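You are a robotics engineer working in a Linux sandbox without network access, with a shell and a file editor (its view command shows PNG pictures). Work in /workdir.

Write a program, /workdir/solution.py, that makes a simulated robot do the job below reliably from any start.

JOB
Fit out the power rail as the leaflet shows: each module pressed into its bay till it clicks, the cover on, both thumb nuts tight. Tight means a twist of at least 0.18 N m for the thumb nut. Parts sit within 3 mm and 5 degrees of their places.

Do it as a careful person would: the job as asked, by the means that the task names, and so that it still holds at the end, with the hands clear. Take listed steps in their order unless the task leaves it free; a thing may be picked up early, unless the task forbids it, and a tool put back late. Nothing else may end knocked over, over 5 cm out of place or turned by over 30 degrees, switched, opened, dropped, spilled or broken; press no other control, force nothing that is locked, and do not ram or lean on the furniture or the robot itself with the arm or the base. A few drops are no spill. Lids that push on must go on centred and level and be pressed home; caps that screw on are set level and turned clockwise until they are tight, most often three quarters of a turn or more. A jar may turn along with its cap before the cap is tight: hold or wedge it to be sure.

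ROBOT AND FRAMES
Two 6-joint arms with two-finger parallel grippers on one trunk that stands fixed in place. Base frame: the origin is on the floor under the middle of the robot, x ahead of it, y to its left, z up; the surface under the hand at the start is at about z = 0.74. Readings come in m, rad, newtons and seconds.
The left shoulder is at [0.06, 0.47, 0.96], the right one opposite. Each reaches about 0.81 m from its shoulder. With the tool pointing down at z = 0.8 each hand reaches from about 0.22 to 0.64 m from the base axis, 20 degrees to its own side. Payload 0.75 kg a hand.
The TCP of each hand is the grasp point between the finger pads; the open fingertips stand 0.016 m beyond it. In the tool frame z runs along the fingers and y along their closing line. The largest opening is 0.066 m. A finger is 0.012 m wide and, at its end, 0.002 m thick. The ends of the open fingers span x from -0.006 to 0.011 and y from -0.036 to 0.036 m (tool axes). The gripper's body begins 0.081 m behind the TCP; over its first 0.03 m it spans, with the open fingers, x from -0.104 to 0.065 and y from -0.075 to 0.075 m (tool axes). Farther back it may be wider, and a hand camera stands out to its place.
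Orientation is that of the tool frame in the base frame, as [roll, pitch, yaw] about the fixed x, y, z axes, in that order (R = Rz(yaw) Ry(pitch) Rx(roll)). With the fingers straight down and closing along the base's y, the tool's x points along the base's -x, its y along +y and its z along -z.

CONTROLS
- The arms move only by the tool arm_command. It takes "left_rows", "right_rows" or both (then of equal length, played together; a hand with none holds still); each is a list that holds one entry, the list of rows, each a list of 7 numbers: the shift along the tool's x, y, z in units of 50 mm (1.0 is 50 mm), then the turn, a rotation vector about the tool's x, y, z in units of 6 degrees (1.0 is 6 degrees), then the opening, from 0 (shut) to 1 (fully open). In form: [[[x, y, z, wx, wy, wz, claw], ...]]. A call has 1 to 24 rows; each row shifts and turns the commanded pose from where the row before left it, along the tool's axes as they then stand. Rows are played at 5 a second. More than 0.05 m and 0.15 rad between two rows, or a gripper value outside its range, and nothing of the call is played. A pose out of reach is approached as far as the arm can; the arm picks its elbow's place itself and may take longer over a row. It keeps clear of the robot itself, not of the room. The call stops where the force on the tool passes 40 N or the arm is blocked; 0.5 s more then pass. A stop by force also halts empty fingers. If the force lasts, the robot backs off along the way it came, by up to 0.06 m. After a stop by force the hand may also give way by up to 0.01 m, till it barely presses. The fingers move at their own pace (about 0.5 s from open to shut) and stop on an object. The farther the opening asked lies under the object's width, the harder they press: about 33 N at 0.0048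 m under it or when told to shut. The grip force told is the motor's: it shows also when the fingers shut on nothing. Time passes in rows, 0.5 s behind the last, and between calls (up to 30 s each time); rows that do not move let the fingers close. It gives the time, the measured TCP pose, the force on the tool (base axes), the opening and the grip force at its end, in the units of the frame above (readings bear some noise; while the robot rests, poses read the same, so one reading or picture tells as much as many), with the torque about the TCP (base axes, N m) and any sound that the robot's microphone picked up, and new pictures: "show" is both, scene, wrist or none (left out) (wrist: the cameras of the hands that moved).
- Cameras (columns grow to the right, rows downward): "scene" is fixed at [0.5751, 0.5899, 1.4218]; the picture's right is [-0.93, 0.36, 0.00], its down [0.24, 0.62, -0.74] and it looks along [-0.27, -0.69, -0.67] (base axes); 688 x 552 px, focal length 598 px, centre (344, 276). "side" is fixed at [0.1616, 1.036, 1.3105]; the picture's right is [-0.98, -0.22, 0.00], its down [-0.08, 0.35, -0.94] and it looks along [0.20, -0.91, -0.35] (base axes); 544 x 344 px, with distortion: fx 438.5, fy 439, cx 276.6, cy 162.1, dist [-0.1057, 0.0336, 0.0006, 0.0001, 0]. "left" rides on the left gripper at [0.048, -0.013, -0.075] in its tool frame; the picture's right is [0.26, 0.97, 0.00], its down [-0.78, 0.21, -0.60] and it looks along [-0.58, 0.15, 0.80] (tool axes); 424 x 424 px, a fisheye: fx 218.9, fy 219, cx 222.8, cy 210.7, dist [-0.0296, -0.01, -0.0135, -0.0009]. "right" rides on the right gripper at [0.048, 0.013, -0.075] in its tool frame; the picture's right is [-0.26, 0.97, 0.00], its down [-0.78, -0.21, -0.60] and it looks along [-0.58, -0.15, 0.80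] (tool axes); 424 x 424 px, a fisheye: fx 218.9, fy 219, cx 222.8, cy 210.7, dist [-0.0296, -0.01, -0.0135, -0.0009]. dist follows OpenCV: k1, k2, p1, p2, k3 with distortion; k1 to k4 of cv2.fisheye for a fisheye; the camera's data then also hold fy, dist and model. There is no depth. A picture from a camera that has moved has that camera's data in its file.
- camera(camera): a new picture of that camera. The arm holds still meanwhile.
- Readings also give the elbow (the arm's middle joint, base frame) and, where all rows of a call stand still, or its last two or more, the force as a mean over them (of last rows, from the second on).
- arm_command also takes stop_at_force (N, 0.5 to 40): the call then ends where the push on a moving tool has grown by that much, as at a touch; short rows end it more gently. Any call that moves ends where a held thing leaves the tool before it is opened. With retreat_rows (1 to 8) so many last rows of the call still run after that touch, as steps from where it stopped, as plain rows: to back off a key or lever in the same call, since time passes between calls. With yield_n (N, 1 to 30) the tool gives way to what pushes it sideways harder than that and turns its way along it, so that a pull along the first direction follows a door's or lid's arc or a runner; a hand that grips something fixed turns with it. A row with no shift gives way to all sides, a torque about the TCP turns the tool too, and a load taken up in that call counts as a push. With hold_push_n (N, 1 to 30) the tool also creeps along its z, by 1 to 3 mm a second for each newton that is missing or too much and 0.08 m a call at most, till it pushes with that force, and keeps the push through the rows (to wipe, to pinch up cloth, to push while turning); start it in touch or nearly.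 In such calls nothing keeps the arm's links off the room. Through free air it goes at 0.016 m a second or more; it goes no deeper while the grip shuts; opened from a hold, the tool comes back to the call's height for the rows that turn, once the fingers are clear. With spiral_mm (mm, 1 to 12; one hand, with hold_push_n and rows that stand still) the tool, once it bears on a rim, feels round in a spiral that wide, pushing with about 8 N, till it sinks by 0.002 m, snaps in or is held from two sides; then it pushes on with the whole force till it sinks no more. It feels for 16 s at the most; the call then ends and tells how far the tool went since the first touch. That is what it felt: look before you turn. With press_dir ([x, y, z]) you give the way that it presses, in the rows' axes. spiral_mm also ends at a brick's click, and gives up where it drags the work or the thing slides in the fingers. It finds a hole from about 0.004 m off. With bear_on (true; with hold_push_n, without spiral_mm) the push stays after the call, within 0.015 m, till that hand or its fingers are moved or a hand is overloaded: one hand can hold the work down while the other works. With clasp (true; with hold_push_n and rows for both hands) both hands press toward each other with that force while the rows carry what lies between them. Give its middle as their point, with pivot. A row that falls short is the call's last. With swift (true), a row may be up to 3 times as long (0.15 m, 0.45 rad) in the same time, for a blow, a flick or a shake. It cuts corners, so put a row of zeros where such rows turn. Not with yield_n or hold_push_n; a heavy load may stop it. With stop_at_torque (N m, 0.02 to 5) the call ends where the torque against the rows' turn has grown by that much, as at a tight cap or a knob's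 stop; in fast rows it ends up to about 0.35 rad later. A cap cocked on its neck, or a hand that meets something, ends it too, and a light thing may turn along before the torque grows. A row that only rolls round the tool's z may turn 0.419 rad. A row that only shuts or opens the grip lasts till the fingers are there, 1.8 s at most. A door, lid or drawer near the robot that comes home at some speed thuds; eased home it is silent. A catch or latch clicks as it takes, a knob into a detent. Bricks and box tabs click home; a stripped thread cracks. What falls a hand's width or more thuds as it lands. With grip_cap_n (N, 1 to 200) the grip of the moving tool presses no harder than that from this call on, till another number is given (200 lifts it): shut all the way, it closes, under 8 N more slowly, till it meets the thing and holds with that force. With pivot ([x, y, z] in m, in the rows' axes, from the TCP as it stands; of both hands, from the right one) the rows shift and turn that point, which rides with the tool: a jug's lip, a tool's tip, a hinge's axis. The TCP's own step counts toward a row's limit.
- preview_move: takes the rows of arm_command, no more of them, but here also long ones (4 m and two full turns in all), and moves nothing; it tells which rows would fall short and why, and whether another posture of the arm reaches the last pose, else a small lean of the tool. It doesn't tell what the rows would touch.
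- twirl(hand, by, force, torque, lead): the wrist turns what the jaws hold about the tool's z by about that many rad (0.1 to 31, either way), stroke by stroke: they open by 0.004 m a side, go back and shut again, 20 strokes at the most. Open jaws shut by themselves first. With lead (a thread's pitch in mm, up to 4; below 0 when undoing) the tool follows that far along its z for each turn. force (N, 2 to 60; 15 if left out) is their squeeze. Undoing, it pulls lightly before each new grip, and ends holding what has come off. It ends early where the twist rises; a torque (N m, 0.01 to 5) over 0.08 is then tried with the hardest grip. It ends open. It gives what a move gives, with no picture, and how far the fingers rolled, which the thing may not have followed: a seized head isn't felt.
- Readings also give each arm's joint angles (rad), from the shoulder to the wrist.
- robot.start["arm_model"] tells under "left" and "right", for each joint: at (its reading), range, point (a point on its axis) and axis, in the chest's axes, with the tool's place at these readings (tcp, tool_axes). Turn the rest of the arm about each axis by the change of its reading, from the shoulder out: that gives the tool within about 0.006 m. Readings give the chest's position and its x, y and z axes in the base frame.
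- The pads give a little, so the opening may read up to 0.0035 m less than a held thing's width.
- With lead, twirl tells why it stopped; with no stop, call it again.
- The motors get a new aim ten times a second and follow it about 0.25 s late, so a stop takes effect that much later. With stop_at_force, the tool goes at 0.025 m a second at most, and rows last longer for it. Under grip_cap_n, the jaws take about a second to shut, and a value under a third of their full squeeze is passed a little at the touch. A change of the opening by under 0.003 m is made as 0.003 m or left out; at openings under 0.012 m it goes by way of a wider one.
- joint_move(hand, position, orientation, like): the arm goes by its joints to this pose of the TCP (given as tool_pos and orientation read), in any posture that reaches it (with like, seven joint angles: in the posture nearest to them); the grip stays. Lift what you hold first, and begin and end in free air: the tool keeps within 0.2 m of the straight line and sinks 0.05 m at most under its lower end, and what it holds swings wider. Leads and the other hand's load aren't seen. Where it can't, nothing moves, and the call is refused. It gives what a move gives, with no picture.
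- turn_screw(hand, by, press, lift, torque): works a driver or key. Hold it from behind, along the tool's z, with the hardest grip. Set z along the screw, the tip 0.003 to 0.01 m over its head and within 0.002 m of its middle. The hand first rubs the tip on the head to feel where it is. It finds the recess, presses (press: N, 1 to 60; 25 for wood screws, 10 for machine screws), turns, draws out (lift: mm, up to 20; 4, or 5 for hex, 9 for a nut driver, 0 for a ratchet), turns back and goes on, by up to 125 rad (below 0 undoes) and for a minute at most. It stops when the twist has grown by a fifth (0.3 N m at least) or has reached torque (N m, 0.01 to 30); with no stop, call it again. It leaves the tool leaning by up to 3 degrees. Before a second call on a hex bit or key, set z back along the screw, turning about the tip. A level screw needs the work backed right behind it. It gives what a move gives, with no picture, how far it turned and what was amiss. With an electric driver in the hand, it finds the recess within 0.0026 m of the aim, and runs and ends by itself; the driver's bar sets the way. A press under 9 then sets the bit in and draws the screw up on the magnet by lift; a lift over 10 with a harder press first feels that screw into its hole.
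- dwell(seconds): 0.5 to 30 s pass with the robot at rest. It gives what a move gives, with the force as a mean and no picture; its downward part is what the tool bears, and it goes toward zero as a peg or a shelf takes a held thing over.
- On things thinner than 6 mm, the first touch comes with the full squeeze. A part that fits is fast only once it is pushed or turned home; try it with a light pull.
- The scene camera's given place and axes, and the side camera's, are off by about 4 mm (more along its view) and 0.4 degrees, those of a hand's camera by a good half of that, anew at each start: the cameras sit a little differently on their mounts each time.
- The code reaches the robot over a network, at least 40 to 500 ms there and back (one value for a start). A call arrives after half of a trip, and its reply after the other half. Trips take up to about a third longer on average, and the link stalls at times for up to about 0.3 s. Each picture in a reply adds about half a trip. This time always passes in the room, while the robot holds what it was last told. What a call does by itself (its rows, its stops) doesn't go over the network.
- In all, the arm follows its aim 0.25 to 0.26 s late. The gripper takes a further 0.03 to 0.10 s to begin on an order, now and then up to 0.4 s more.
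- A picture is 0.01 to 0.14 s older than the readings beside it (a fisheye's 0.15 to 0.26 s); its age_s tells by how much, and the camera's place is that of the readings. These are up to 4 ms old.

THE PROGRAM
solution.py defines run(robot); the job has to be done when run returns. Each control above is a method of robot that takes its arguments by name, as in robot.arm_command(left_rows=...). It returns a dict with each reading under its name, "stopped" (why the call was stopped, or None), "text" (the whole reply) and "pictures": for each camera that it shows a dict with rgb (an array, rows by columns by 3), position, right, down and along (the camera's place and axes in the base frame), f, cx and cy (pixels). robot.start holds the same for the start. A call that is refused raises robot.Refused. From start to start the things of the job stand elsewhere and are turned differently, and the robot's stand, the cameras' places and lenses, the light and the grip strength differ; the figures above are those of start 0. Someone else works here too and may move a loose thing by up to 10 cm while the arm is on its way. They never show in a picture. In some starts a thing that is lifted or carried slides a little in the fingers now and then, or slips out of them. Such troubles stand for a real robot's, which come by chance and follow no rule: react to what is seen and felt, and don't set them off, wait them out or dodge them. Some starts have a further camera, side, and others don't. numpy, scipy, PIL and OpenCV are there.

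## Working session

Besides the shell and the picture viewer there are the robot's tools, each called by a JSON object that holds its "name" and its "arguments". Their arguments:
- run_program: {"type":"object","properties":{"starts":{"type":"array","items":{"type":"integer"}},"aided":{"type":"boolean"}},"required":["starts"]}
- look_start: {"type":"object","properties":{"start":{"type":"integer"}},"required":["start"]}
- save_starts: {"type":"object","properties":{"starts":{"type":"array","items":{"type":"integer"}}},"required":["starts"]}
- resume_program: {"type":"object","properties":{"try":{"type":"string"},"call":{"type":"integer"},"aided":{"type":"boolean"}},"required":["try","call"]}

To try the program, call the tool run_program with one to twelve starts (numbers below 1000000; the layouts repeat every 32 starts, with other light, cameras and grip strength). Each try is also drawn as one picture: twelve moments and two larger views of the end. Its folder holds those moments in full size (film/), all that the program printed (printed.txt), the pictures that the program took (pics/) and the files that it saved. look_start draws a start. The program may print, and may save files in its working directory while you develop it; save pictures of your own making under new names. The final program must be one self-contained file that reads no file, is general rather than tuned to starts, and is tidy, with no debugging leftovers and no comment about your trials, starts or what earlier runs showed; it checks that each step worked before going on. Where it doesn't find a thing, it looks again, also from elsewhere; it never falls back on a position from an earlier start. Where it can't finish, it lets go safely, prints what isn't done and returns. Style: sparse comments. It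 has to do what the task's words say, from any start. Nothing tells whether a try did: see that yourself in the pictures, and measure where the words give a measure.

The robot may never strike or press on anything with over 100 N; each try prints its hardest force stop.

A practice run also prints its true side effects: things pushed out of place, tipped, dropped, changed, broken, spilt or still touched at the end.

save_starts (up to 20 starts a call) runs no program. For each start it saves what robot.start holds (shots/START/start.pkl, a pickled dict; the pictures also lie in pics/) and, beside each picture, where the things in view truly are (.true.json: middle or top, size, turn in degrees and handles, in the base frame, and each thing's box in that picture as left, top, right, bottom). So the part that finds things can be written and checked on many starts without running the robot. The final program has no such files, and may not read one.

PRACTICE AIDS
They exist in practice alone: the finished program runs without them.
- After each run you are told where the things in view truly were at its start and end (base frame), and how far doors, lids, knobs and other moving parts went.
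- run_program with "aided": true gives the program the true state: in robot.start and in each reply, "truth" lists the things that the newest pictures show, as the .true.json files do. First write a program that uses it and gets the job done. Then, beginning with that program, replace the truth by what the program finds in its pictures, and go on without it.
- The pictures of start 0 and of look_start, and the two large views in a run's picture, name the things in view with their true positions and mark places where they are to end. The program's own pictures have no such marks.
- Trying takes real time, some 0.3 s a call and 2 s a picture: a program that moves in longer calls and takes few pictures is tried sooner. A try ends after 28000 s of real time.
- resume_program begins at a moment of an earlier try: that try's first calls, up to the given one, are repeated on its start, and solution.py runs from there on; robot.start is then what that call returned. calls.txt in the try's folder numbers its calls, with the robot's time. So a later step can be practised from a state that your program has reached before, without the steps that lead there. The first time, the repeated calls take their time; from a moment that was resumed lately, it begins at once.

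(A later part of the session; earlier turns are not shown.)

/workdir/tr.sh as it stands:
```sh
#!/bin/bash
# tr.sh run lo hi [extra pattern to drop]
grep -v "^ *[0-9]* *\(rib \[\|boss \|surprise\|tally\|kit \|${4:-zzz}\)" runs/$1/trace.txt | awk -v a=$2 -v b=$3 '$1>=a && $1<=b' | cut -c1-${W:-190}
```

```bash
cd /workdir && cat src/65_sight*
```

```text
# ---------------------------------------------------------------- the loose parts

FACES = rot(np.array([0 * X, X, -X, Y, -Y, 2 * X]) * math.pi / 2)
QUARTERS = spin(Z, np.arange(4) * math.pi / 2)
HALF_TURN = pose(axes=QUARTERS[2])


class Part(Thing):
    """Width is what the jaws span, middle the point between them. Turns are those that leave its looks the same.

    Travel is how far above its home it is already guided by the rail."""

    faintest = 0.36
    turns = np.array([0, 180]) * DEG
    doubt = leeway(3, 3)
    play = leeway((1.5, 0.5, 1.5), (0.4, 0.8, 0.4))
    slide = leeway((4, 0.5, 4), (0.4, 7, 0.4))

    def __init__(self, name, shape, width, middle):
        super().__init__(name, shape, None)
        self.width, self.middle, self.opening = width * MM, np.array(middle) * MM, (width + 11) * MM

    @property
    def centre(self):
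        return apply(self.T, self.middle)

    @property
    def upright(self):
        return self.T is None or self.T[2, 2] > 0.7

    def poses(self, centres, axes):
        return pose(centres - axes @ self.middle, axes)

    def update(self, T):
        """Takes a new pose; of those that look alike, the one nearest to the old."""
        turns = T @ pose(axes=spin(Z, self.turns))
        self.T = turns[apart(turns, self.T)[1].argmin()]

    def weigh_sides(self, picture, others):
        pass

    def plausible(self, fit, contrast):
        return fit.score > 0.55

    def can_lie(self, T, ground):
        return True

    def holds(self, tools, margin=2 * MM):
        """Whether the fingers at these poses in the part's frame are on its sides, with a margin all round."""
        touches = apply(tools, NIP + np.outer(SIDES, Y) * (self.width / 2 - margin - 0.5 * MM))
        return self.shape.hides(touches, touches + 1e-5, -margin).all(-1)

    def at_rest(self, T):
        """A part that lies nearly flat on a face lies quite flat."""
        up = T[2, :3]
        return turned(T, T[:3, :3] @ np.cross(self.flat(up), up), apply(T, self.middle))

    def flat(self, up):
        return np.round(up) * (np.abs(up).max() > math.cos(5 * DEG))

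    def squared(self, grip):
        """The jaws centre a part and set it square to themselves."""
        closing = grip[1, :3]
        grip = turned(grip, grip[:3, :3] @ np.cross(self.across(closing), closing), apply(grip, self.middle))
        return shifted(grip, -Y * apply(grip, self.middle)[1])

    def across(self, closing):
        return np.round(closing)


class SmallPart(Part):
    """Found by its tint, and may lie on any face. Reversed, it looks the same but for a mark: a rib or a boss.

    The tally is the evidence that the mark is on the side it is thought to be on."""

    tally = 0.0

    def update(self, T):
        old = self.T
        super().update(T)
        self.tally *= apart(self.T, old)[1] < 25 * DEG

    def weigh_sides(self, picture, others):
        """Adds what a picture tells of the mark's side, and reverses the part's frame if that is the other one."""
        self.tally += self.mark(picture, self.T, others) - self.mark(picture, self.T @ self.reverse, others)
        if self.tally < 0:
            self.T, self.tally = self.T @ self.reverse, -self.tally

    def can_lie(self, T, ground):
        """Whether it neither floats nor is sunk in other things."""
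        corners = np.vstack(self.shape.solids())
        inner = self.middle + 0.75 * (corners - self.middle)
        return ground.headroom(apply(T, inner), -4 * MM) > -4 * MM and ground.headroom(apply(T, corners), 8 * MM) < 12 * MM

    def tinted(self, picture):
        return (np.log(picture.rgb + 10) @ np.float32(self.tint).T).min(-1)

    def peaks(self, pictures, board, height, terrain, others):
        """Free places at this height whose colour stands out like the part's, the clearest first."""
        cell = 4 * MM
        grid = np.stack(np.meshgrid(np.arange(-0.46, 0.46, cell), np.arange(-0.2, 0.24, cell), [0.0]), -1)[:, :, 0]
        points = apply(board, grid) * [1, 1, 0] + Z * height
        free = terrain.top(points, 0.25 * self.width) < height + 15 * MM
        size = self.width / cell
        layers = [np.full(free.shape, np.nan)]
        for picture in pictures:
            tint = sample(self.tinted(picture), picture.project(points))
            shown = picture.shows(points) & (norm(points - place(picture.T)) < 0.42)
            for other in others:
                shown &= ~other.shape.hides(apply(inv(other.T), points), apply(inv(other.T), place(picture.T)), MM)
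            if shown.any():
                tint = np.uint8(np.clip((tint - np.median(tint[shown])) * 60 + 128, 0, 255))
                around = cv2.medianBlur(np.where(shown, tint, np.uint8(128)), 2 * int(1.1 * size) + 1)
                layers.append(np.where(shown, (tint.astype(np.float32) - around) / 60, np.nan))
        response = np.nansum(np.clip(layers, -0.2, 0.7), 0) / (np.isfinite(layers).sum(0) + 0.5)
        response = cv2.GaussianBlur(np.float32(response), (0, 0), 0.25 * size)
        crest = (response >= cv2.dilate(response, np.ones((2 * int(0.5 * size) + 1,) * 2))) & (response > 0.04) & free
        return points[crest][np.argsort(-response[crest])]

    def contrast(self, pictures, T):
        """How much the part's colour stands out where it is thought to be."""
        ring = spin(Z, np.arange(16) * math.pi / 8)[..., 0] * self.width
        centre, contrasts = apply(T, self.middle), []
        for picture in pictures:
            across = np.cross(ring, unit(centre - place(picture.T)))
            inner, outer = centre + 0.35 * across, centre + 1.3 * self.width * unit(across)
            tint = self.tinted(picture)
            inner, outer = (sample(tint, picture.project(p))[picture.shows(p)] for p in (inner, outer))
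            if len(inner) > 5 and len(outer) > 3:
                contrasts.append(np.percentile(inner, 70) - np.median(outer))
        return np.median(contrasts) if contrasts else 0.0

    def locate(self, pictures, centre, others, ground, rail):
        """The part's pose, if its middle is within about a centimetre of the given place. In a bay it may lie tipped."""
        count, fits = 3000, []
        rests = [rot(random.normal(size=(count, 3)) * [0.17, 0.17, 0]) @ spin(Z, random.uniform(0, 2 * math.pi, count))]
        if (np.abs(apply(inv(rail), centre)[:2]) < np.array([110, 30]) * MM).all():
            tipped = rot(random.choice([X, Y], count) * random.uniform(-1, 1, (count, 1)))
            rests.append(rail[:3, :3] @ tipped @ random.choice(QUARTERS, count))
        for axes, faces in itertools.product(rests, (FACES[:1], FACES[1:])):
            guesses = self.poses(centre + random.normal(size=(count, 3)) * 0.13 * self.width, axes @ random.choice(faces, count))
            fits.append(search(pictures, self.shape, guesses, leeway(1.5, 0.2 / self.width), others, finalists=4))
        rivals = self.poses(apply(surest(fits).T, self.middle), surest(fits).T[:3, :3] @ self.lookalikes)
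        fits += [refine(pictures, self.shape, T, leeway(4, 8), others, (4, 3, 2, 1.5)) for T in rivals]
        return surest([fit if self.can_lie(fit.T, ground) else Fit(fit.T) for fit in fits])

    def alike(self, T):
        """All poses in which it would do as well as in the given one."""
        return T[..., None, :, :] @ pose(axes=spin(Z, self.free_turns))


class Module(SmallPart):
    TINTS = {"red": [(1, -1, 0)], "blue": [(-1, 0, 1)], "white": np.eye(3)}
    travel = 22 * MM
    reverse = HALF_TURN
    lookalikes = (QUARTERS[:2, None] @ FACES).reshape(-1, 3, 3).swapaxes(1, 2)
    free_turns = np.zeros(1)
    rest_turns = np.arange(0, 360, 15) * DEG
    sides = FACES[[1, 3, 4]]

    def __init__(self, colour):
        super().__init__(colour + " module", MODULES[colour], 45, (0, 0, 23))
        self.colour, self.tint = colour, self.TINTS[colour]

    def plausible(self, fit, contrast):
        return fit.score > 0.48 + 0.07 * (contrast < 0.03) and fit.weakest > 0.33

    def mark(self, picture, T, others):
        """Above zero where the back face shows a rib, below zero where it is plain."""
        eye = apply(inv(T), place(picture.T)) - np.array([0, 22.5, 11]) * MM
        marks = []
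        for x in (0, -11 * MM, 11 * MM):
            at = T @ pose(X * x)
            edges = picture.visible(RIB, at, others)
            if len(edges) < 20 or eye[1] < 0.3 * norm(eye):
                return 0.0
            marks.append(picture.steps(*picture.trace(edges, at), edges[:, 3], 1.0)[1].mean())
        note("   rib", np.array(marks), norm(eye) * 1e3, unit(eye))  # DEV
        return np.clip((marks[0] - min(marks[1:]) - 0.21) / 0.12, -1, 2) * eye[1] / norm(eye) * (0.15 / norm(eye)) ** 2

    def grasps(self):
        """Poses of the tool in the part's frame, and what each costs. The fingers stay above or beside the rib."""
        widest = 70 if self.upright else 180
        quarters, leans = (v.ravel() for v in np.meshgrid(range(4), np.arange(-widest, widest + 1, 10) * DEG))
        axes = tool_axes(quarters * math.pi / 2, leans)
        points = np.where((np.abs(leans) < 125 * DEG)[:, None], np.outer(35 - 3.5 * (quarters % 2), Z),
                          24 * Z - 14 * QUARTERS[quarters, :, 0] * np.sign(leans)[:, None])
        price = 0.3 * np.sin(leans) ** 2
        if not self.upright:
            ends = (spin(Z, np.arange(0, 360, 15) * DEG)[:, None] @ FACES[1:3]).reshape(-1, 3, 3)
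            axes, points = np.concatenate([axes, ends]), np.concatenate([points, 23 * Z - 6 * ends[..., 2]])
            price = np.append(price, np.ones(len(ends)))
        return pose(points * MM - axes @ PAD, axes), price


class Nut(SmallPart):
    tint = [(0, 1, -1), (3.1, -2, -1)]
    travel = 12 * MM
    reverse = pose(Z * 20 * MM, FACES[5])
    lookalikes = FACES[[0, 5]]
    turns = np.arange(0, 360, 2) * DEG
    free_turns = np.arange(0, 360, 10) * DEG
    rest_turns = np.zeros(1)
    sides = FACES[3:4]

    def __init__(self):
        super().__init__("thumb nut", NUT, 26, (0, 0, 10))

    def plausible(self, fit, contrast):
        return fit.score > 0.42 and fit.weakest + 0.4 * min(contrast, 0.9) > 0.6

    def mark(self, picture, T, others):
        """Above zero where the underside shows a boss, below zero where it is plain."""
        eye = apply(inv(T), place(picture.T))
        edges = picture.visible(BOSS, T, others)
        if len(edges) < 20 or -eye[2] < 0.35 * norm(eye):
            return 0.0
        seen = picture.steps(*picture.trace(edges, T), edges[:, 3], 1.5)[1].mean()
        note("   boss", seen, norm(eye) * 1e3, unit(eye))  # DEV
        return np.clip((seen - 0.55) / 0.15, -1, 1) * (0.15 / norm(eye)) ** 2 * (norm(eye) < 0.22)

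    def flat(self, up):
        return unit(up * [1, 1, 0]) if abs(up[2]) < 0.15 else np.round(up) * (abs(up[2]) > math.cos(9 * DEG))

    def across(self, closing):
        return unit(closing * [1, 1, 0])

    def grasps(self):
        leans = np.arange(-172.5, 181, 7.5) * DEG
        axes = tool_axes(0 * leans, leans)
        return pose(np.outer(8.4 + 2.2 * np.cos(leans), Z * MM) - axes @ NIP, axes), 0.3 * np.sin(leans) ** 2 + 0.4 * (leans > 40 * DEG)


class Cover(Part):
    """It is held by an end piece, with one finger in the outer window."""

    travel = 6 * MM
    doubt = leeway((3, 3, 2), (0.6, 0.6, 1.2))
    play = leeway((1.5, 0.8, 1.5), (0.8, 1.5, 0.6))
    slide = leeway((4, 1, 4), (2, 7, 2))

    def __init__(self):
        super().__init__("cover", COVER, 45.35, (-119.3, 0, 4))

    def flat(self, up):
        return Z * (up[2] > math.cos(1.2 * DEG))

    def peaks(self, pictures, board, height, terrain, others):
        """It is large enough to be looked for from the board's middle."""
        return [place(board) * [1, 1, 0] + Z * height]

    def contrast(self, pictures, T):
        return 1.0

    def locate(self, pictures, centre, others, ground, rail):
        """The cover's pose, if it lies roughly along the rail within about a decimetre of the given place."""
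        guesses = nudged(pose(centre, QUARTERS[3]), random.normal(size=(40000, 6)) * leeway((60, 80, 8), (3, 3, 12)))
        return search(pictures, self.shape, guesses, leeway(3, 1.2), others, (6, 4, 3, 2))

    def grasps(self):
        leans = np.tile(np.arange(0, 51, 5), 2) * DEG
        headings = np.repeat([90, -90], len(leans) // 2) * DEG
        axes = tool_axes(headings, leans)
        across = np.sin(headings) * (4.5 * np.tan(leans) - 5.25 * np.cos(leans))
        return pose(self.middle * X + (np.outer(across, Y) + 1.5 * Z) * MM - axes @ HEEL, axes), leans ** 2
```

```bash
cd /workdir && W=170 ./tr.sh 033_start106 118 230 | head -150; python kv.py 033_start106 125 215 && ls tries 2>/dev/null | tail -3; cat kv.py
```

```text
 118 at grasp [0.29 0.12 0.58 -0.37 -0.13 -0.10] [1.30 -1.90 1.10]
 119 gap 43.90 [0.38 -0.09 0.19 -0.27 -0.23 -0.09] [-1.05 2.32 2.61]
 120    lift [-0.71 1.70 27.0 0.70 0.35 0.33] [3.00 -4.90 -4.10]
 121 grip 0.86 0.86 71.65 [0.24 0.15 0.10 -0.10 0.21 0.22] [0.01 -0.01 0.00 0.01 0.01 -0.01] gap 43.90
 121 next 0.00 3.08
 122   STOP stopped in row 22 (left hand): the held thing left the tool; the commanded pose is now the measured one
 122 TROUBLE the red module slipped out
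 123    lift [-0.29 0.81 40.8 0.06 -0.11 0.09] [-0.60 0.80 -4.50]
 127 rail from afar 0.78 0.73 334.80 [-0.37 0.84 -0.26 -0.08 -0.23 -0.00]
 129 sight red module 0.66 0.44 59.66 contrast -0.01 (531.7 88.7 793.1 tilt 118.1 yaw 173.3) moved [7.10 14.0 -18.8]
 129 plan red module left inf lean 180.00 closing [0.00 1.00 0.00] rests 1401 
 129 plan red module left 2.43 lean 60.00 closing [0.00 1.00 0.00] rests 1401 DARING
 133 sight red module 0.62 0.49 69.43 contrast -0.01 (536.8 95.9 790.8 tilt 92.2 yaw -45.8) moved [5.09 7.25 -2.31]
 133 plan red module left 4.54 lean 50.00 closing [0.00 1.00 0.00] rests 1401 
 137 sight red module 0.60 0.52 50.53 contrast 0.04 (548.0 91.0 783.3 tilt 89.7 yaw 91.8) moved [11.1 -4.97 -7.48]
 137 plan red module left inf lean 180.00 closing [0.00 1.00 0.00] rests 1401 
 137 plan red module left 9.18 lean 90.00 closing [-0.00 0.00 -1.00] rests 1401 DARING
 141 sight red module 0.68 0.55 48.42 contrast 0.14 (559.0 92.1 781.3 tilt 91.7 yaw 82.1) moved [11.0 1.08 -2.08]
 141 plan red module left inf lean 180.00 closing [0.00 1.00 0.00] rests 1401 
 141 plan red module left 9.75 lean 90.00 closing [0.00 -0.00 1.00] rests 1401 DARING
 145 sight red module 0.56 0.38 43.98 contrast -0.00 (556.5 88.5 782.9 tilt 92.6 yaw -84.8) moved [-2.51 -3.53 1.66]
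 145 TROUBLE the red module cannot be taken
 146    lift [0.65 0.53 39.5 0.01 0.03 0.25] [2.00 -1.30 -2.80]
 150 rail from afar 0.79 0.76 410.15 [-0.68 -0.20 1.05 -0.04 -0.41 -0.06]
 152 sight red module 0.57 0.13 63.70 contrast 0.03 (559.2 92.6 793.4 tilt 49.0 yaw -97.2) moved [2.72 4.05 10.5]
 152 SEEK red module
 154 red module candidate [487.4 30.4 773.0] 1 0.56 0.35 57.21 1.06 (491.9 46.4 771.4 tilt 81.2 yaw -9.3)
 156 sight red module 0.68 0.55 84.71 contrast 1.07 (496.1 47.1 771.4 tilt 91.1 yaw -31.4) moved [4.17 0.67 -0.00]
 156 plan red module left 0.47 lean 50.00 closing [-0.00 -1.00 0.00] rests 1405 
 160 sight red module 0.65 0.63 96.36 contrast 1.04 (494.9 50.3 770.7 tilt 89.8 yaw 96.6) moved [-1.17 3.16 -0.73]
 163 at grasp [-0.43 -0.16 -0.61 0.19 -0.02 0.21] [0.40 -0.10 1.90]
 164 gap 43.90 [-0.44 -0.16 -0.71 0.23 -0.02 0.07] [0.38 -0.71 3.67]
 165    lift [-1.03 -1.01 28.8 -0.08 0.11 -0.44] [4.10 -4.40 -4.00]
 166 grip 0.59 0.59 79.94 [-2.68 0.02 0.15 0.00 0.06 0.04] [-0.06 -0.01 0.05 -0.01 -0.01 0.03] gap 43.90
 166 next 0.00 3.08
 169 grip 0.55 0.55 79.86 [0.27 -0.03 -0.12 -0.05 0.18 0.02] [0.03 0.00 -0.03 0.01 0.02 -0.01] gap 43.90
 169    wrenched 0.55 [0.02 -0.06 -0.00 0.02 0.03 0.08]
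 169 rail 0.82 0.75 231.91 [1.37 -0.41 2.46 -0.22 -0.02 0.42]
 172    start [0.39 -0.08 -0.16 -0.15 -0.09 0.20]
 173    step [2.58 1.45 0.86 3.76 -2.88 0.31] [-7.40 3.80 6.10]
 174    step [1.93 0.83 0.27 3.33 -3.88 1.18] [6.40 -4.50 6.60]
 175    step [0.05 -0.11 -0.52 3.75 -3.79 0.83] [9.60 -4.50 5.50]
 176    step [-0.24 0.20 -0.51 4.33 -3.75 1.82] [12.3 -6.50 6.10]
 177    step [-2.26 -1.48 0.21 4.50 -3.15 -0.74] [-1.50 -2.50 2.80]
 178    step [-1.84 -1.15 -0.68 3.96 -3.16 0.38] [2.80 -0.40 6.30]
 178    end [-1.84 -1.15 -0.68 3.96 -3.16 0.38] [2.80 -0.40 6.30]
 181 grip 0.47 0.49 78.86 [0.58 0.03 0.02 -0.05 0.97 -0.03] [0.10 -0.01 0.17 -0.03 0.30 0.03] gap 43.90
 181    wrenched 0.49 [0.12 0.06 0.16 -0.20 0.30 -0.01]
 181 rail 0.82 0.75 230.57 [-0.72 0.51 -0.34 -0.17 -0.07 0.06]
 183    start [0.03 -0.64 0.29 -0.19 -0.21 -0.12]
 184    step [2.62 1.54 0.82 3.43 -3.12 0.33] [-0.70 1.70 4.90]
 185    step [1.85 0.67 0.10 3.01 -3.83 1.25] [9.70 -3.80 6.40]
 186    step [-1.20 0.18 -1.68 3.55 -3.90 0.79] [5.50 -3.40 7.10]
 187    step [-1.46 0.51 -2.42 3.38 -3.80 2.07] [9.80 -3.20 6.30]
 188    step [-1.55 -0.14 -2.14 4.45 -3.32 -1.01] [-0.20 -0.50 2.90]
 189    step [-1.58 0.26 -3.36 3.31 -3.92 1.34] [7.40 -1.40 9.00]
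 190    step [-0.92 0.90 -2.12 -0.60 -0.44 0.32] [-14.9 11.0 12.4]
 190    end [-0.92 0.90 -2.12 -0.60 -0.44 0.32] [-14.9 11.0 12.4]
 193 grip 0.37 0.49 78.19 [-0.13 0.15 1.17 0.17 0.99 -0.02] [2.10 0.13 -0.35 0.20 3.51 0.00] gap 43.90
 193    wrenched 0.50 [0.15 -0.37 0.05 0.57 0.25 0.20]
 193 rail 0.82 0.76 235.82 [-0.24 -0.36 0.07 -0.18 -0.06 -0.08]
 196    start [0.40 -0.08 -1.69 0.14 0.25 0.07]
 197    step [-2.47 -1.28 -1.04 -4.01 2.76 0.18] [3.30 0.70 4.40]
 198    step [-1.71 -0.18 -1.84 -4.67 3.35 0.03] [-15.2 10.6 6.80]
 199    step [0.19 2.35 -2.26 -3.89 3.38 -0.19] [-19.3 13.5 9.00]
 200    step [2.16 -0.04 -6.12 -4.10 3.05 0.74] [3.10 4.10 10.1]
 201    step [4.59 0.70 -7.40 -0.48 -1.06 0.82] [8.40 -5.10 8.60]
 201    end [4.59 0.70 -7.40 -0.48 -1.06 0.82] [8.40 -5.10 8.60]
 202 grip 0.44 0.44 72.30 [0.21 -0.36 0.54 -0.45 -0.62 0.08] [0.25 -0.17 -0.28 -0.07 -0.02 -0.05] gap 44.30
 202    wrenched 0.55 [-2.62 1.09 -5.07 -1.30 -8.10 -1.07]
 202    corners [-7.52 -8.10 -7.17 -7.76]
 205 fingertips left 0.15 70.00 20.00
 208 rail 0.74 0.68 390.27 [-1.34 0.72 -2.20 0.05 0.38 -0.12]
 208 in bay 0.35 102.46 [0.91 -0.39 25.0 -0.22 2.21 0.09]
 208 TROUBLE the red module is not in its bay
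 209    lift [-1.45 -0.44 39.5 -0.08 0.19 -0.12] [-0.40 0.90 -2.90]
 213 rail from afar 0.85 0.75 394.98 [0.64 -0.24 -0.58 0.08 -0.34 -0.15]
 215 sight red module 0.82 0.81 111.71 contrast 1.10 (553.4 84.0 801.0 tilt 9.0 yaw -0.0) moved [0.51 -3.30 5.24]
 215 fingertips left 3.19 70.00 25.00
 217 rail 0.77 0.68 385.28 [-0.05 0.13 1.40 0.08 0.18 0.15]
 217 in bay 0.34 100.10 [1.01 0.14 23.5 -0.61 2.35 -0.09]
 217 TROUBLE the red module is not in its bay
 218    lift [-0.58 -0.37 39.7 0.40 0.28 -0.10] [1.10 -0.50 -3.10]
 222 rail from afar 0.86 0.77 386.59 [0.19 -0.02 -1.26 0.05 -0.39 -0.11]
 224 sight red module 0.77 0.77 96.75 contrast 1.07 (554.5 85.1 800.2 tilt 9.0 yaw -0.3) moved [1.51 -2.28 -1.20]
 224 fingertips left 3.19 70.00 25.00
 226 rail 0.80 0.74 386.64 [-0.42 -0.16 0.86 -0.01 0.20 -0.00]
 226 in bay 0.32 100.10 [0.90 0.04 23.8 -0.11 2.28 -0.08]
 226 TROUBLE the red module is not in its bay
 227    lift [-0.48 0.50 39.1 0.19 0.11 -0.13] [0.60 -0.90 -1.90]
"""kv.py run [first last] : draws kept fits"""
from lib import *
def kept(run):
    log=pickle.load(open(f'runs/{run}/log.pkl','rb')); out=[]
    for k in pickle.load(open(f'runs/{run}/kept.pkl','rb')):
        i=k['call']
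        while log[i][0]!='camera': i-=1
        shot=list(log[i][2]['pictures'].values())[0]; p=Picture({**shot,'rgb':cv2.imdecode(shot['rgb'],1)})
        p.T,p.tool,p.mask=k['cam'],k['tool'],cv2.imdecode(k['mask'],0); k['pic']=p; k['i']=i; out.append(k)
    return out
SH={**MODULES,'nut':NUT,'rail':RAIL,'cover':COVER,'leaflet':LEAFLET,'closed':CLOSED,**{f'rail{n}':with_modules(n) for n in range(1,5)}}
if __name__=='__main__':
    run=sys.argv[1]; lo,hi=(int(sys.argv[2]),int(sys.argv[3])) if len(sys.argv)>3 else (0,9999)
    by={}
    for k in kept(run):
        if lo<=k['i']<=hi: by.setdefault(k['i'],[]).append(k)
    ims=[]; sc=float(sys.argv[4]) if len(sys.argv)>4 else 1
    for i,ks in by.items():
        im=draw(ks[0]['pic'],[(SH[k['kind']],k['T']) for k in ks],sc,others=[O(SH[n],T) for n,T in ks[-1]['others'] if n in SH and n not in [k['kind'] for k in ks]],mask=False)[:int(330*sc)]
        cv2.putText(im,f"{i} "+' '.join(f"{k['tag']} {k['score']:.2f}" for k in ks),(2,im.shape[0]-6),0,.5,(255,255,255),1); ims.append(im)
    mont(ims,'v/a.png',min(len(ims),int(4/sc)))
```

View /workdir/v/a.png

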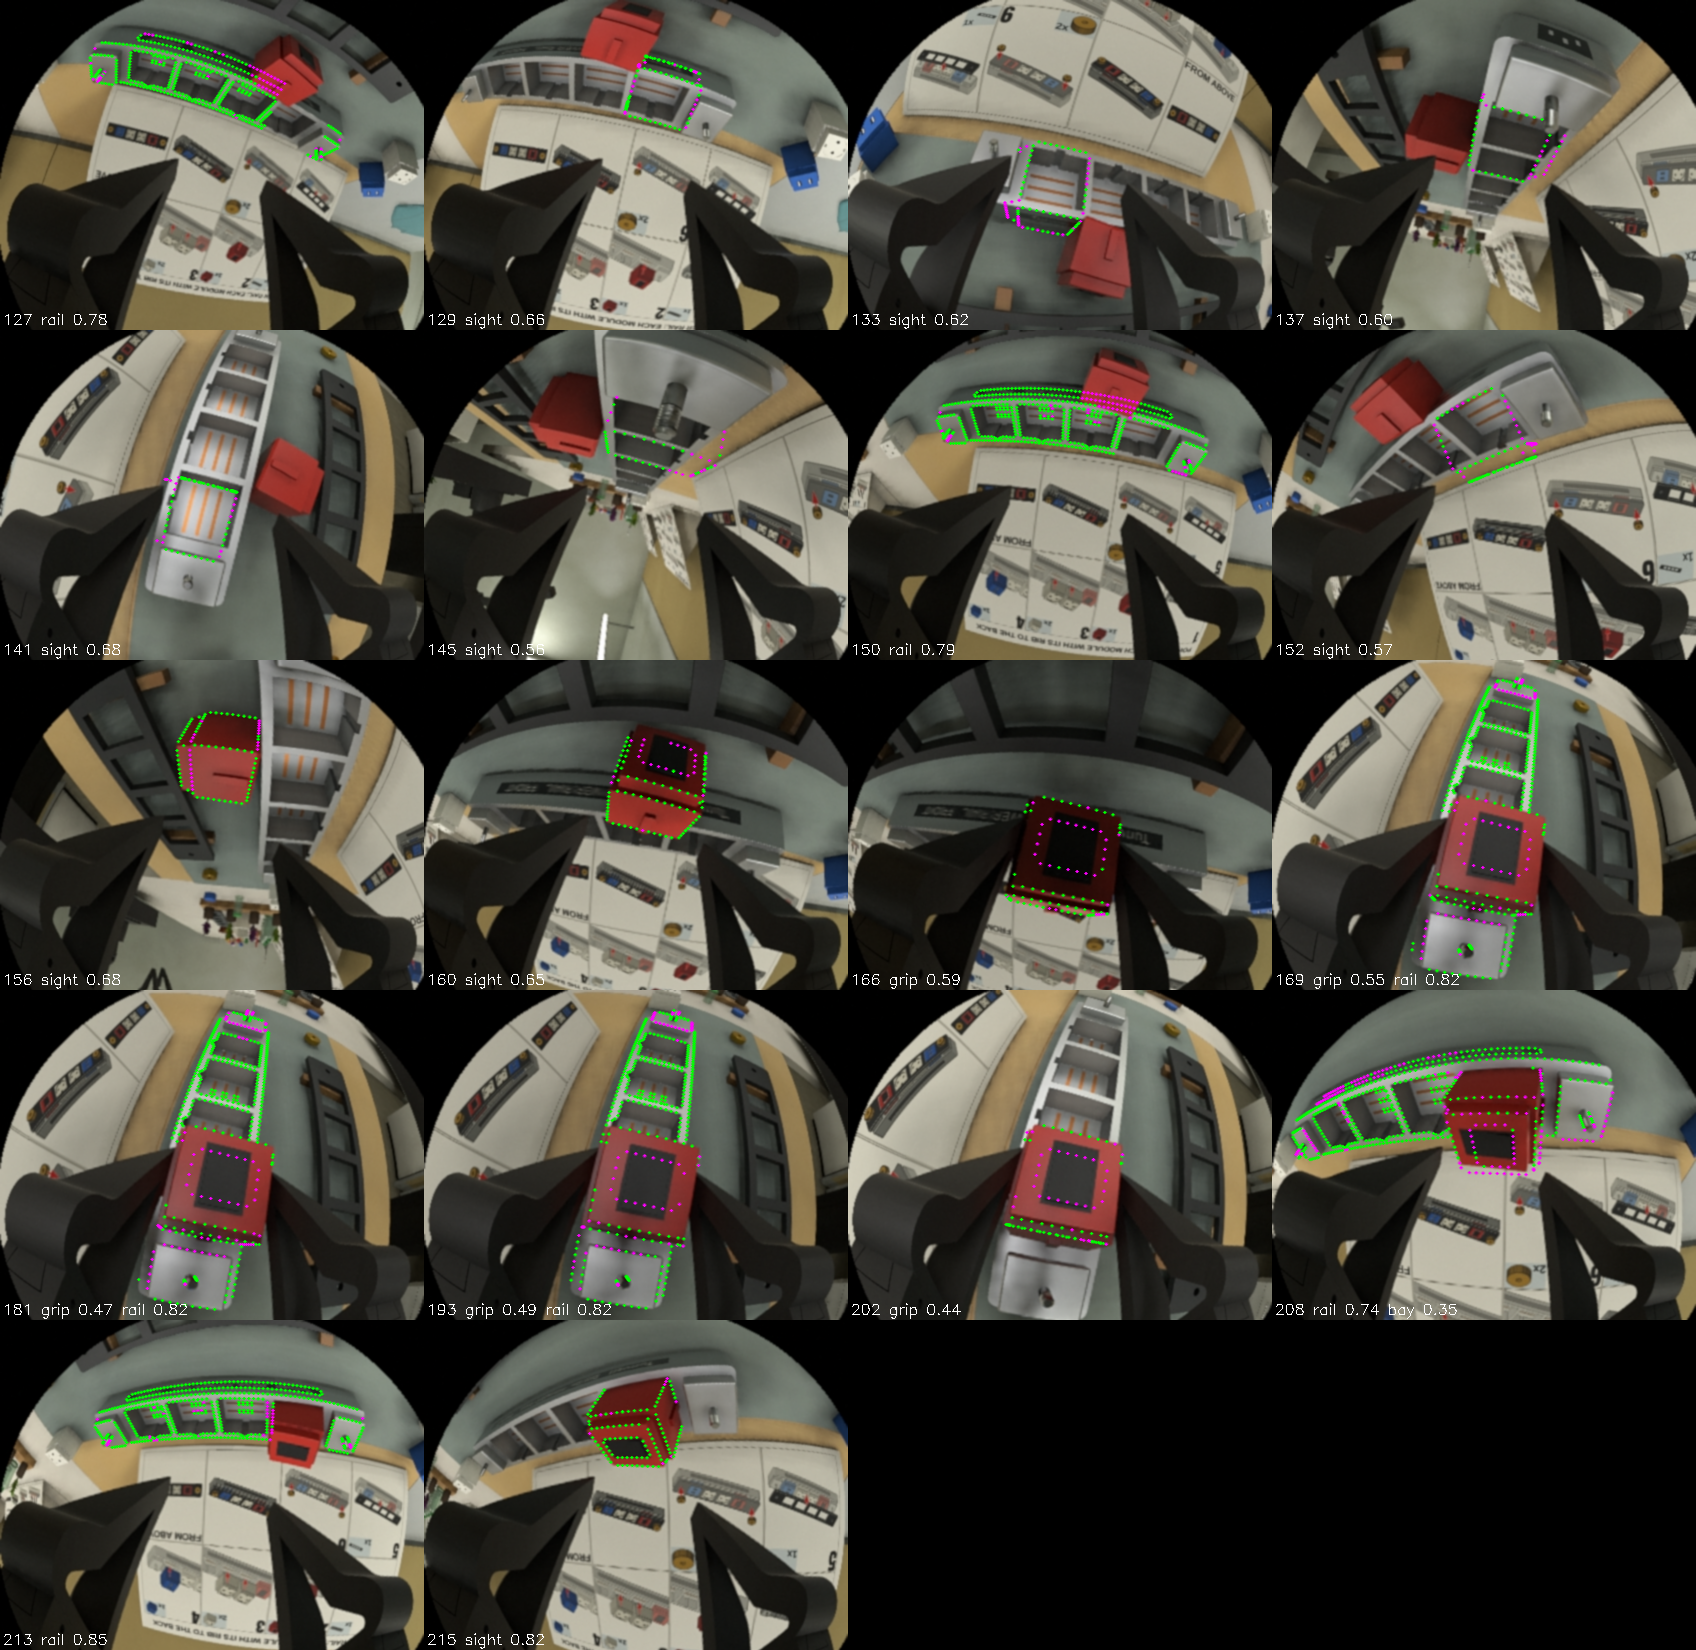

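```bash
cd /workdir && cat src/30_fit* && sed -n 60,177p src/40_parts*
```

```text
# ---------------------------------------------------------------- fitting shapes to pictures

class Shape:
    """Edges to look for and solids that block the view, given in mm and kept in m.

    An edge point holds its place, its direction, the way to its inner side and the colour step going inward."""

    def __init__(self, spacing):
        self.spacing = spacing
        self.edges = np.zeros((0, 4, 3))
        self.boxes = []
        self.barrels = []

    def add(self, points, along, inward, cue):
        rows = np.stack(np.broadcast_arrays(points * MM, along, inward, cue), 1)
        self.edges = np.concatenate([self.edges, rows])

    def line(self, a, b, inward=Z, cue=ANY, trim=1.0):
        a, b = np.array(a, float), np.array(b, float)
        length = norm(b - a) - 2 * trim
        count = max(1, int(length / self.spacing))
        self.add(a + np.outer(trim + (np.arange(count) + 0.5) / count * length, unit(b - a)), unit(b - a), inward, cue)

    def rectangle(self, centre, half_u, half_v, cue=ANY, trim=1.0, v=Y):
        centre = np.array(centre, float)
        for k in SIDES:
            self.line(centre + k * half_v * v - half_u * X, centre + k * half_v * v + half_u * X, -k * v, cue, trim)
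            self.line(centre + k * half_u * X - half_v * v, centre + k * half_u * X + half_v * v, -k * X, cue, trim)

    def circle(self, centre, radius, cue=ANY, count=12):
        out = spin(Z, np.arange(count) * 2 * math.pi / count)[..., 0]
        self.add(centre + radius * out, np.cross(Z, out), -out, cue)

    def box(self, corner, opposite):
        self.boxes.append(np.sort([corner, opposite], 0) * MM)

    def barrel(self, foot, radius, height):
        self.barrels.append((np.array(foot) * MM, radius * MM, height * MM))

    def joined(self, *others):
        """This shape together with others, each given with its place."""
        whole = Shape(self.spacing)
        for shape, at in ((self, np.zeros(3)), *others):
            whole.edges = np.concatenate([whole.edges, shape.edges + np.outer([1, 0, 0, 0], at)])
            whole.boxes += [box + at for box in shape.boxes]
            whole.barrels += [(foot + at, radius, height) for foot, radius, height in shape.barrels]
        return whole

    def solids(self):
        """The corner points of each solid."""
        ring = spin(Z, np.arange(12) * math.pi / 6)[..., 0]
        return ([np.array(list(itertools.product(*box.T))) for box in self.boxes]
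                + [np.vstack([foot + ring * radius, foot + ring * radius + Z * height])
                   for foot, radius, height in self.barrels])

    def outline(self, eye):
        """All edge points, with the flanks of the round pieces as seen from the eye."""
        rows = [self.edges]
        for foot, radius, height in self.barrels:
            to = (eye - foot)[:2]
            half = math.acos(min(1, radius / (norm(to) + 1e-9)))
            for out in spin(Z, math.atan2(to[1], to[0]) + half * np.array(SIDES))[..., 0]:
                rows.append([[foot + out * radius + Z * z, Z, -out, ANY] for z in np.arange(1.5 * MM, height - MM, 2 * MM)])
        return np.concatenate(rows)

    def hides(self, points, eye, margin):
        """Which of the points this shape hides from the eye, all in its own frame."""
        start, ray = (np.moveaxis(v, -1, 0).astype(np.float32, order="C")
                      for v in np.broadcast_arrays(points, eye - points + 1e-9))
        pace, hidden = 1 / ray, np.zeros(ray.shape[1:], bool)

        def span(axis, low, high):
            a, b = (float(low - margin) - start[axis]) * pace[axis], (float(high + margin) - start[axis]) * pace[axis]
            return np.minimum(a, b), np.maximum(a, b)

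        def overlap(*spans):
            near, far = 0, 1
            for a, b in spans:
                near, far = np.maximum(near, a), np.minimum(far, b)
            return near < far

        for low, high in self.boxes:
            hidden |= overlap(*(span(axis, low[axis], high[axis]) for axis in range(3)))
        for foot, radius, height in self.barrels:
            x, y, square = start[0] - foot[0], start[1] - foot[1], ray[0] ** 2 + ray[1] ** 2
            middle = -(x * ray[0] + y * ray[1]) / square
            half = np.sqrt(np.maximum(middle ** 2 - (x ** 2 + y ** 2 - (radius + margin) ** 2) / square, 0))
            hidden |= overlap((middle - half, middle + half), span(2, foot[2], foot[2] + height))
        return hidden


class Fit:
    """A pose, the share of the edge points that agree with it, their number and the information they give.

    Weakest is that share among the edges of the direction that agrees least."""

    def __init__(self, T, score=0.0, count=0, info=np.zeros((6, 6)), weakest=0.0):
        self.T, self.score, self.count, self.info, self.weakest = T, score, count, info, weakest
        self.evidence = (score - 0.4) * count if score > 0.4 else score - 0.4


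def surest(fits):
    return max(fits, key=lambda fit: fit.evidence)


def refine(pictures, shape, T, slack, others=(), reaches=(6, 4, 3, 3, 2, 2, 1.5), expected=None):
    """Moves T till the shape's edges lie on those of the pictures. Slack is how far it may be from the expected pose."""
    stiff = np.diag(1 / np.square(slack))
    expected = T if expected is None else expected
    for k, reach in enumerate(reaches):
        if k % 3 == 0:
            seen = [(picture, edges) for picture in pictures if len(edges := picture.visible(shape, T, others))]
        if not seen:
            return Fit(T)
        rows = [picture.equations(edges, T, reach) for picture, edges in seen]
        J, distance, trust = (np.concatenate(part) for part in zip(*rows))
        step, drift = np.zeros(6), offset(T, expected)
        for _ in range(4):
            weight = trust / (1 + ((distance - J @ step) / (0.3 * reach)) ** 2) ** 2 / (0.5 + 0.15 * reach) ** 2
            info = (J.T * weight) @ J
            step = np.linalg.solve(info + stiff, (J.T * weight) @ distance - stiff @ drift)
        T = nudged(T, step)
    agree = trust * np.exp(-0.5 * ((distance - J @ step) / 0.6) ** 2)
    shares = np.concatenate([picture.shares(edges, T) for picture, edges in seen])
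    normals = np.concatenate([picture.trace(edges, T)[1] for picture, edges in seen])
    ways = (spin(Z, np.arange(6) * math.pi / 6)[:, :2, 0] @ normals.T) ** 4 * shares
    return Fit(T, shares @ agree / (shares.sum() + 4), shares.sum(), info, (ways @ agree / (ways.sum(1) + 1)).min())


def search(pictures, shape, guesses, scatter, others=(), spreads=(4, 3, 2), finalists=6, slack=None, expected=None):
    """The best fit near any of many guessed poses. Scatter is how far the nearest guess may be off."""
    edges = shape.edges if expected is None else pictures[0].visible(shape, expected, others)
    edges = edges[random.permutation(len(edges))[:130]]
    if len(edges) == 0:
        return Fit(guesses[0])
    for k, spread in enumerate(spreads):
        if k:
            parents = guesses[random.integers(0, random.integers(1, min(len(guesses), 240) + 1, 1500))]
            guesses = np.concatenate([guesses[:60], nudged(parents, random.normal(size=(1500, 6)) * scatter / k)])
        batches = np.array_split(guesses, len(guesses) // 1000 + 1)
        match, count = sum(np.hstack([p.rate(shape, edges, batch, spread) for batch in batches]) for p in pictures)
        guesses = guesses[np.argsort(-match / (count + 0.5 * count.max() + 1))]
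    fits = []
    while len(guesses) and len(fits) < finalists:
        fits.append(refine(pictures, shape, guesses[0], 4 * scatter if slack is None else slack, others, expected=expected))
        guesses = guesses[norm(offset(guesses, guesses[0]) / scatter) > 2.5]
    return surest(fits)


def refit(picture, shape, T, doubt, others=()):
    """Fits a shape that is within about the doubt of T."""
    guesses = nudged(T, random.normal(size=(1500, 6)) * doubt)
    found = search([picture], shape, guesses, np.minimum(0.6 * doubt, leeway(1.2, 2)), others, (3, 2), 4, doubt, T)
    return surest([found, refine([picture], shape, T, doubt, others)])
    shape.box((-139.5, -22, RIM), (139.5, 22, BLOCK))
    shape.box((-142, -29, BLOCK + 0.5), (142, 29, top))
    shape.rectangle((0, -29, 17), 100, 6.6, DARK, v=Z)
    shape.rectangle((0, 0, BLOCK + 0.5), 142, 29, trim=7)
    shape.rectangle((0, 0, top), 142, 29, trim=7)
    for x, colour in zip(BAYS, ORDER):
        shape.rectangle((x, 0, top + 0.8), 19.65, 19.65, X if colour == "red" else Z, 2)
    for x in STUDS:
        shape.barrel((x, 0, top), 3, STUD_TOP - top - 0.5)
    return shape


def board_shape():
    shape = Shape(9)
    shape.rectangle((0, 0, 0), 305.5, 100.7, -WARM, 4)
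    return shape


def leaflet_shape():
    """The origin is the middle of its lower edge."""
    shape = Shape(14)
    shape.rectangle(150 * LEAFLET_SLOPE, 210, 150, Z, 8, LEAFLET_SLOPE)
    for length in range(20, 300, 40):
        shape.box((-208, length * LEAFLET_SLOPE[1] + 2, -8), (208, 190, length * LEAFLET_SLOPE[2]))
    return shape


def module_shape(colour):
    """A module without its rib."""
    shape = Shape(3.5)
    shape.box((-22.5, -22.5, 0), (22.5, 22.5, SHOULDER))
    shape.box((-19.4, -19.4, SHOULDER), (19.4, 19.4, MODULE_TOP - 0.9))
    for half, low, high in ((22.5, 0.8, SHOULDER), (19.4, SHOULDER, MODULE_TOP)):
        shape.rectangle((0, 0, high), half, half, trim=2)
        for i, k in itertools.product(SIDES, SIDES):
            shape.line((i * half, k * half, low), (i * half, k * half, high), X)
    shape.rectangle((0, 0, 0.8), 22.5, 22.5, trim=2)
    if colour == "red":
        shape.rectangle((0, 0, MODULE_TOP + 0.45), 9.5, 13.5, -X)
    for k in SIDES:
        if colour == "white":
            shape.circle((k * 9.5, 0, MODULE_TOP - 0.9), 2.4, DARK, 10)
        if colour == "blue":
            shape.rectangle((0, k * 8, MODULE_TOP + 0.4), 6.7, 3, -Z, 0)
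    return shape


def rib_shape():
    shape = Shape(1.2)
    shape.box((-3.1, 22.5, 0), (3.1, 25, 22))
    shape.box((-22.5, -22.5, 0), (22.5, 22.5, SHOULDER))
    shape.rectangle((0, 25, 11), 3.1, 11, trim=0.3, v=Z)
    shape.rectangle((0, 22.5, 11), 3.1, 11, trim=0.3, v=Z)
    return shape


def boss_shape():
    shape = Shape(2)
    shape.barrel((0, 0, 0), 8, 4)
    for z in (0, 4):
        shape.circle((0, 0, z), 8, count=24)
    return shape


def nut_shape():
    shape = Shape(2)
    for radius, low, high in ((8, 0, 4), (13, 4, NUT_TOP)):
        shape.barrel((0, 0, low), radius, high - low)
        shape.circle((0, 0, low), radius, count=3 * radius)
    shape.circle((0, 0, NUT_TOP), 13, count=39)
    for z in (0, NUT_TOP):
        shape.circle((0, 0, z), 3.15, DARK, 14)
    return shape


RAIL, COVER, CLOSED, BOARD, LEAFLET = rail_shape(), cover_shape(), closed_shape(), board_shape(), leaflet_shape()
RIB, BOSS, NUT = rib_shape(), boss_shape(), nut_shape()
MODULES = {colour: module_shape(colour) for colour in ORDER}
KIT = RAIL.joined((COVER, COVER_AT), (BOARD, BOARD_AT))


# ---------------------------------------------------------------- the hand

def taper(near, far, steps, across=3):
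    """Points on a solid between two cross-sections, each (x from, x to, y from, y to, z) in mm."""
    points = []
    for x0, x1, y0, y1, z in np.linspace(near, far, steps):
        points += itertools.product(np.linspace(x0, x1, across), (y0, y1), [z])
    return np.array(points) * MM


PAD = np.array([3, 0, 9]) * MM
NIP = np.array([3, 0, 13]) * MM
TIP = np.array([3, 0, 17]) * MM
HEEL = np.array([8.25, 0, 17]) * MM
WIDEST = 66 * MM
BLADE = taper((-2, 8.5, 0, 2, 17), (-21, 19, 5, 24.5, -37), 8)
KNUCKLE = taper((-21, 23, 5, 26, -36), (-26, 30, 6, 26, -66), 3)
BODY = [taper((-30, 30, -76, 76, -68), (-30, 30, -76, 76, -102), 2),
        taper((-30, 30, -35, 35, -68), (-30, 30, -35, 35, -102), 2),
        taper((38, 65, -30, 30, -62), (38, 65, -30, 30, -95), 2),
        taper((38, 65, -10, 10, -62), (38, 65, -10, 10, -95), 2),
        taper((-112, -30, -23, 23, -82), (-112, -30, -23, 23, -135), 2, 5),
        taper((-35, 35, -35, 35, -130), (-35, 35, -35, 35, -235), 4)]


def both_fingers(points, gap):
    return [(points + Y * gap / 2) * [1, k, 1] for k in SIDES]


def finger_shape(gap):
    shape = Shape(2)
    for k in SIDES:
        y = gap / 2 / MM
        shape.line((-1.9, k * (y + 0.2), 15.6), (-23.6, k * (y + 6.1), -44.4), X, DARK)
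        shape.line((8, k * (y + 2.1), 17.6), (15.7, k * (y + 17), -19.4), -X, DARK)
        shape.line((0, k * (y + 0.2), 17.2), (7, k * (y + 0.2), 17.2), -Z, DARK, 0.4)
    return shape
```

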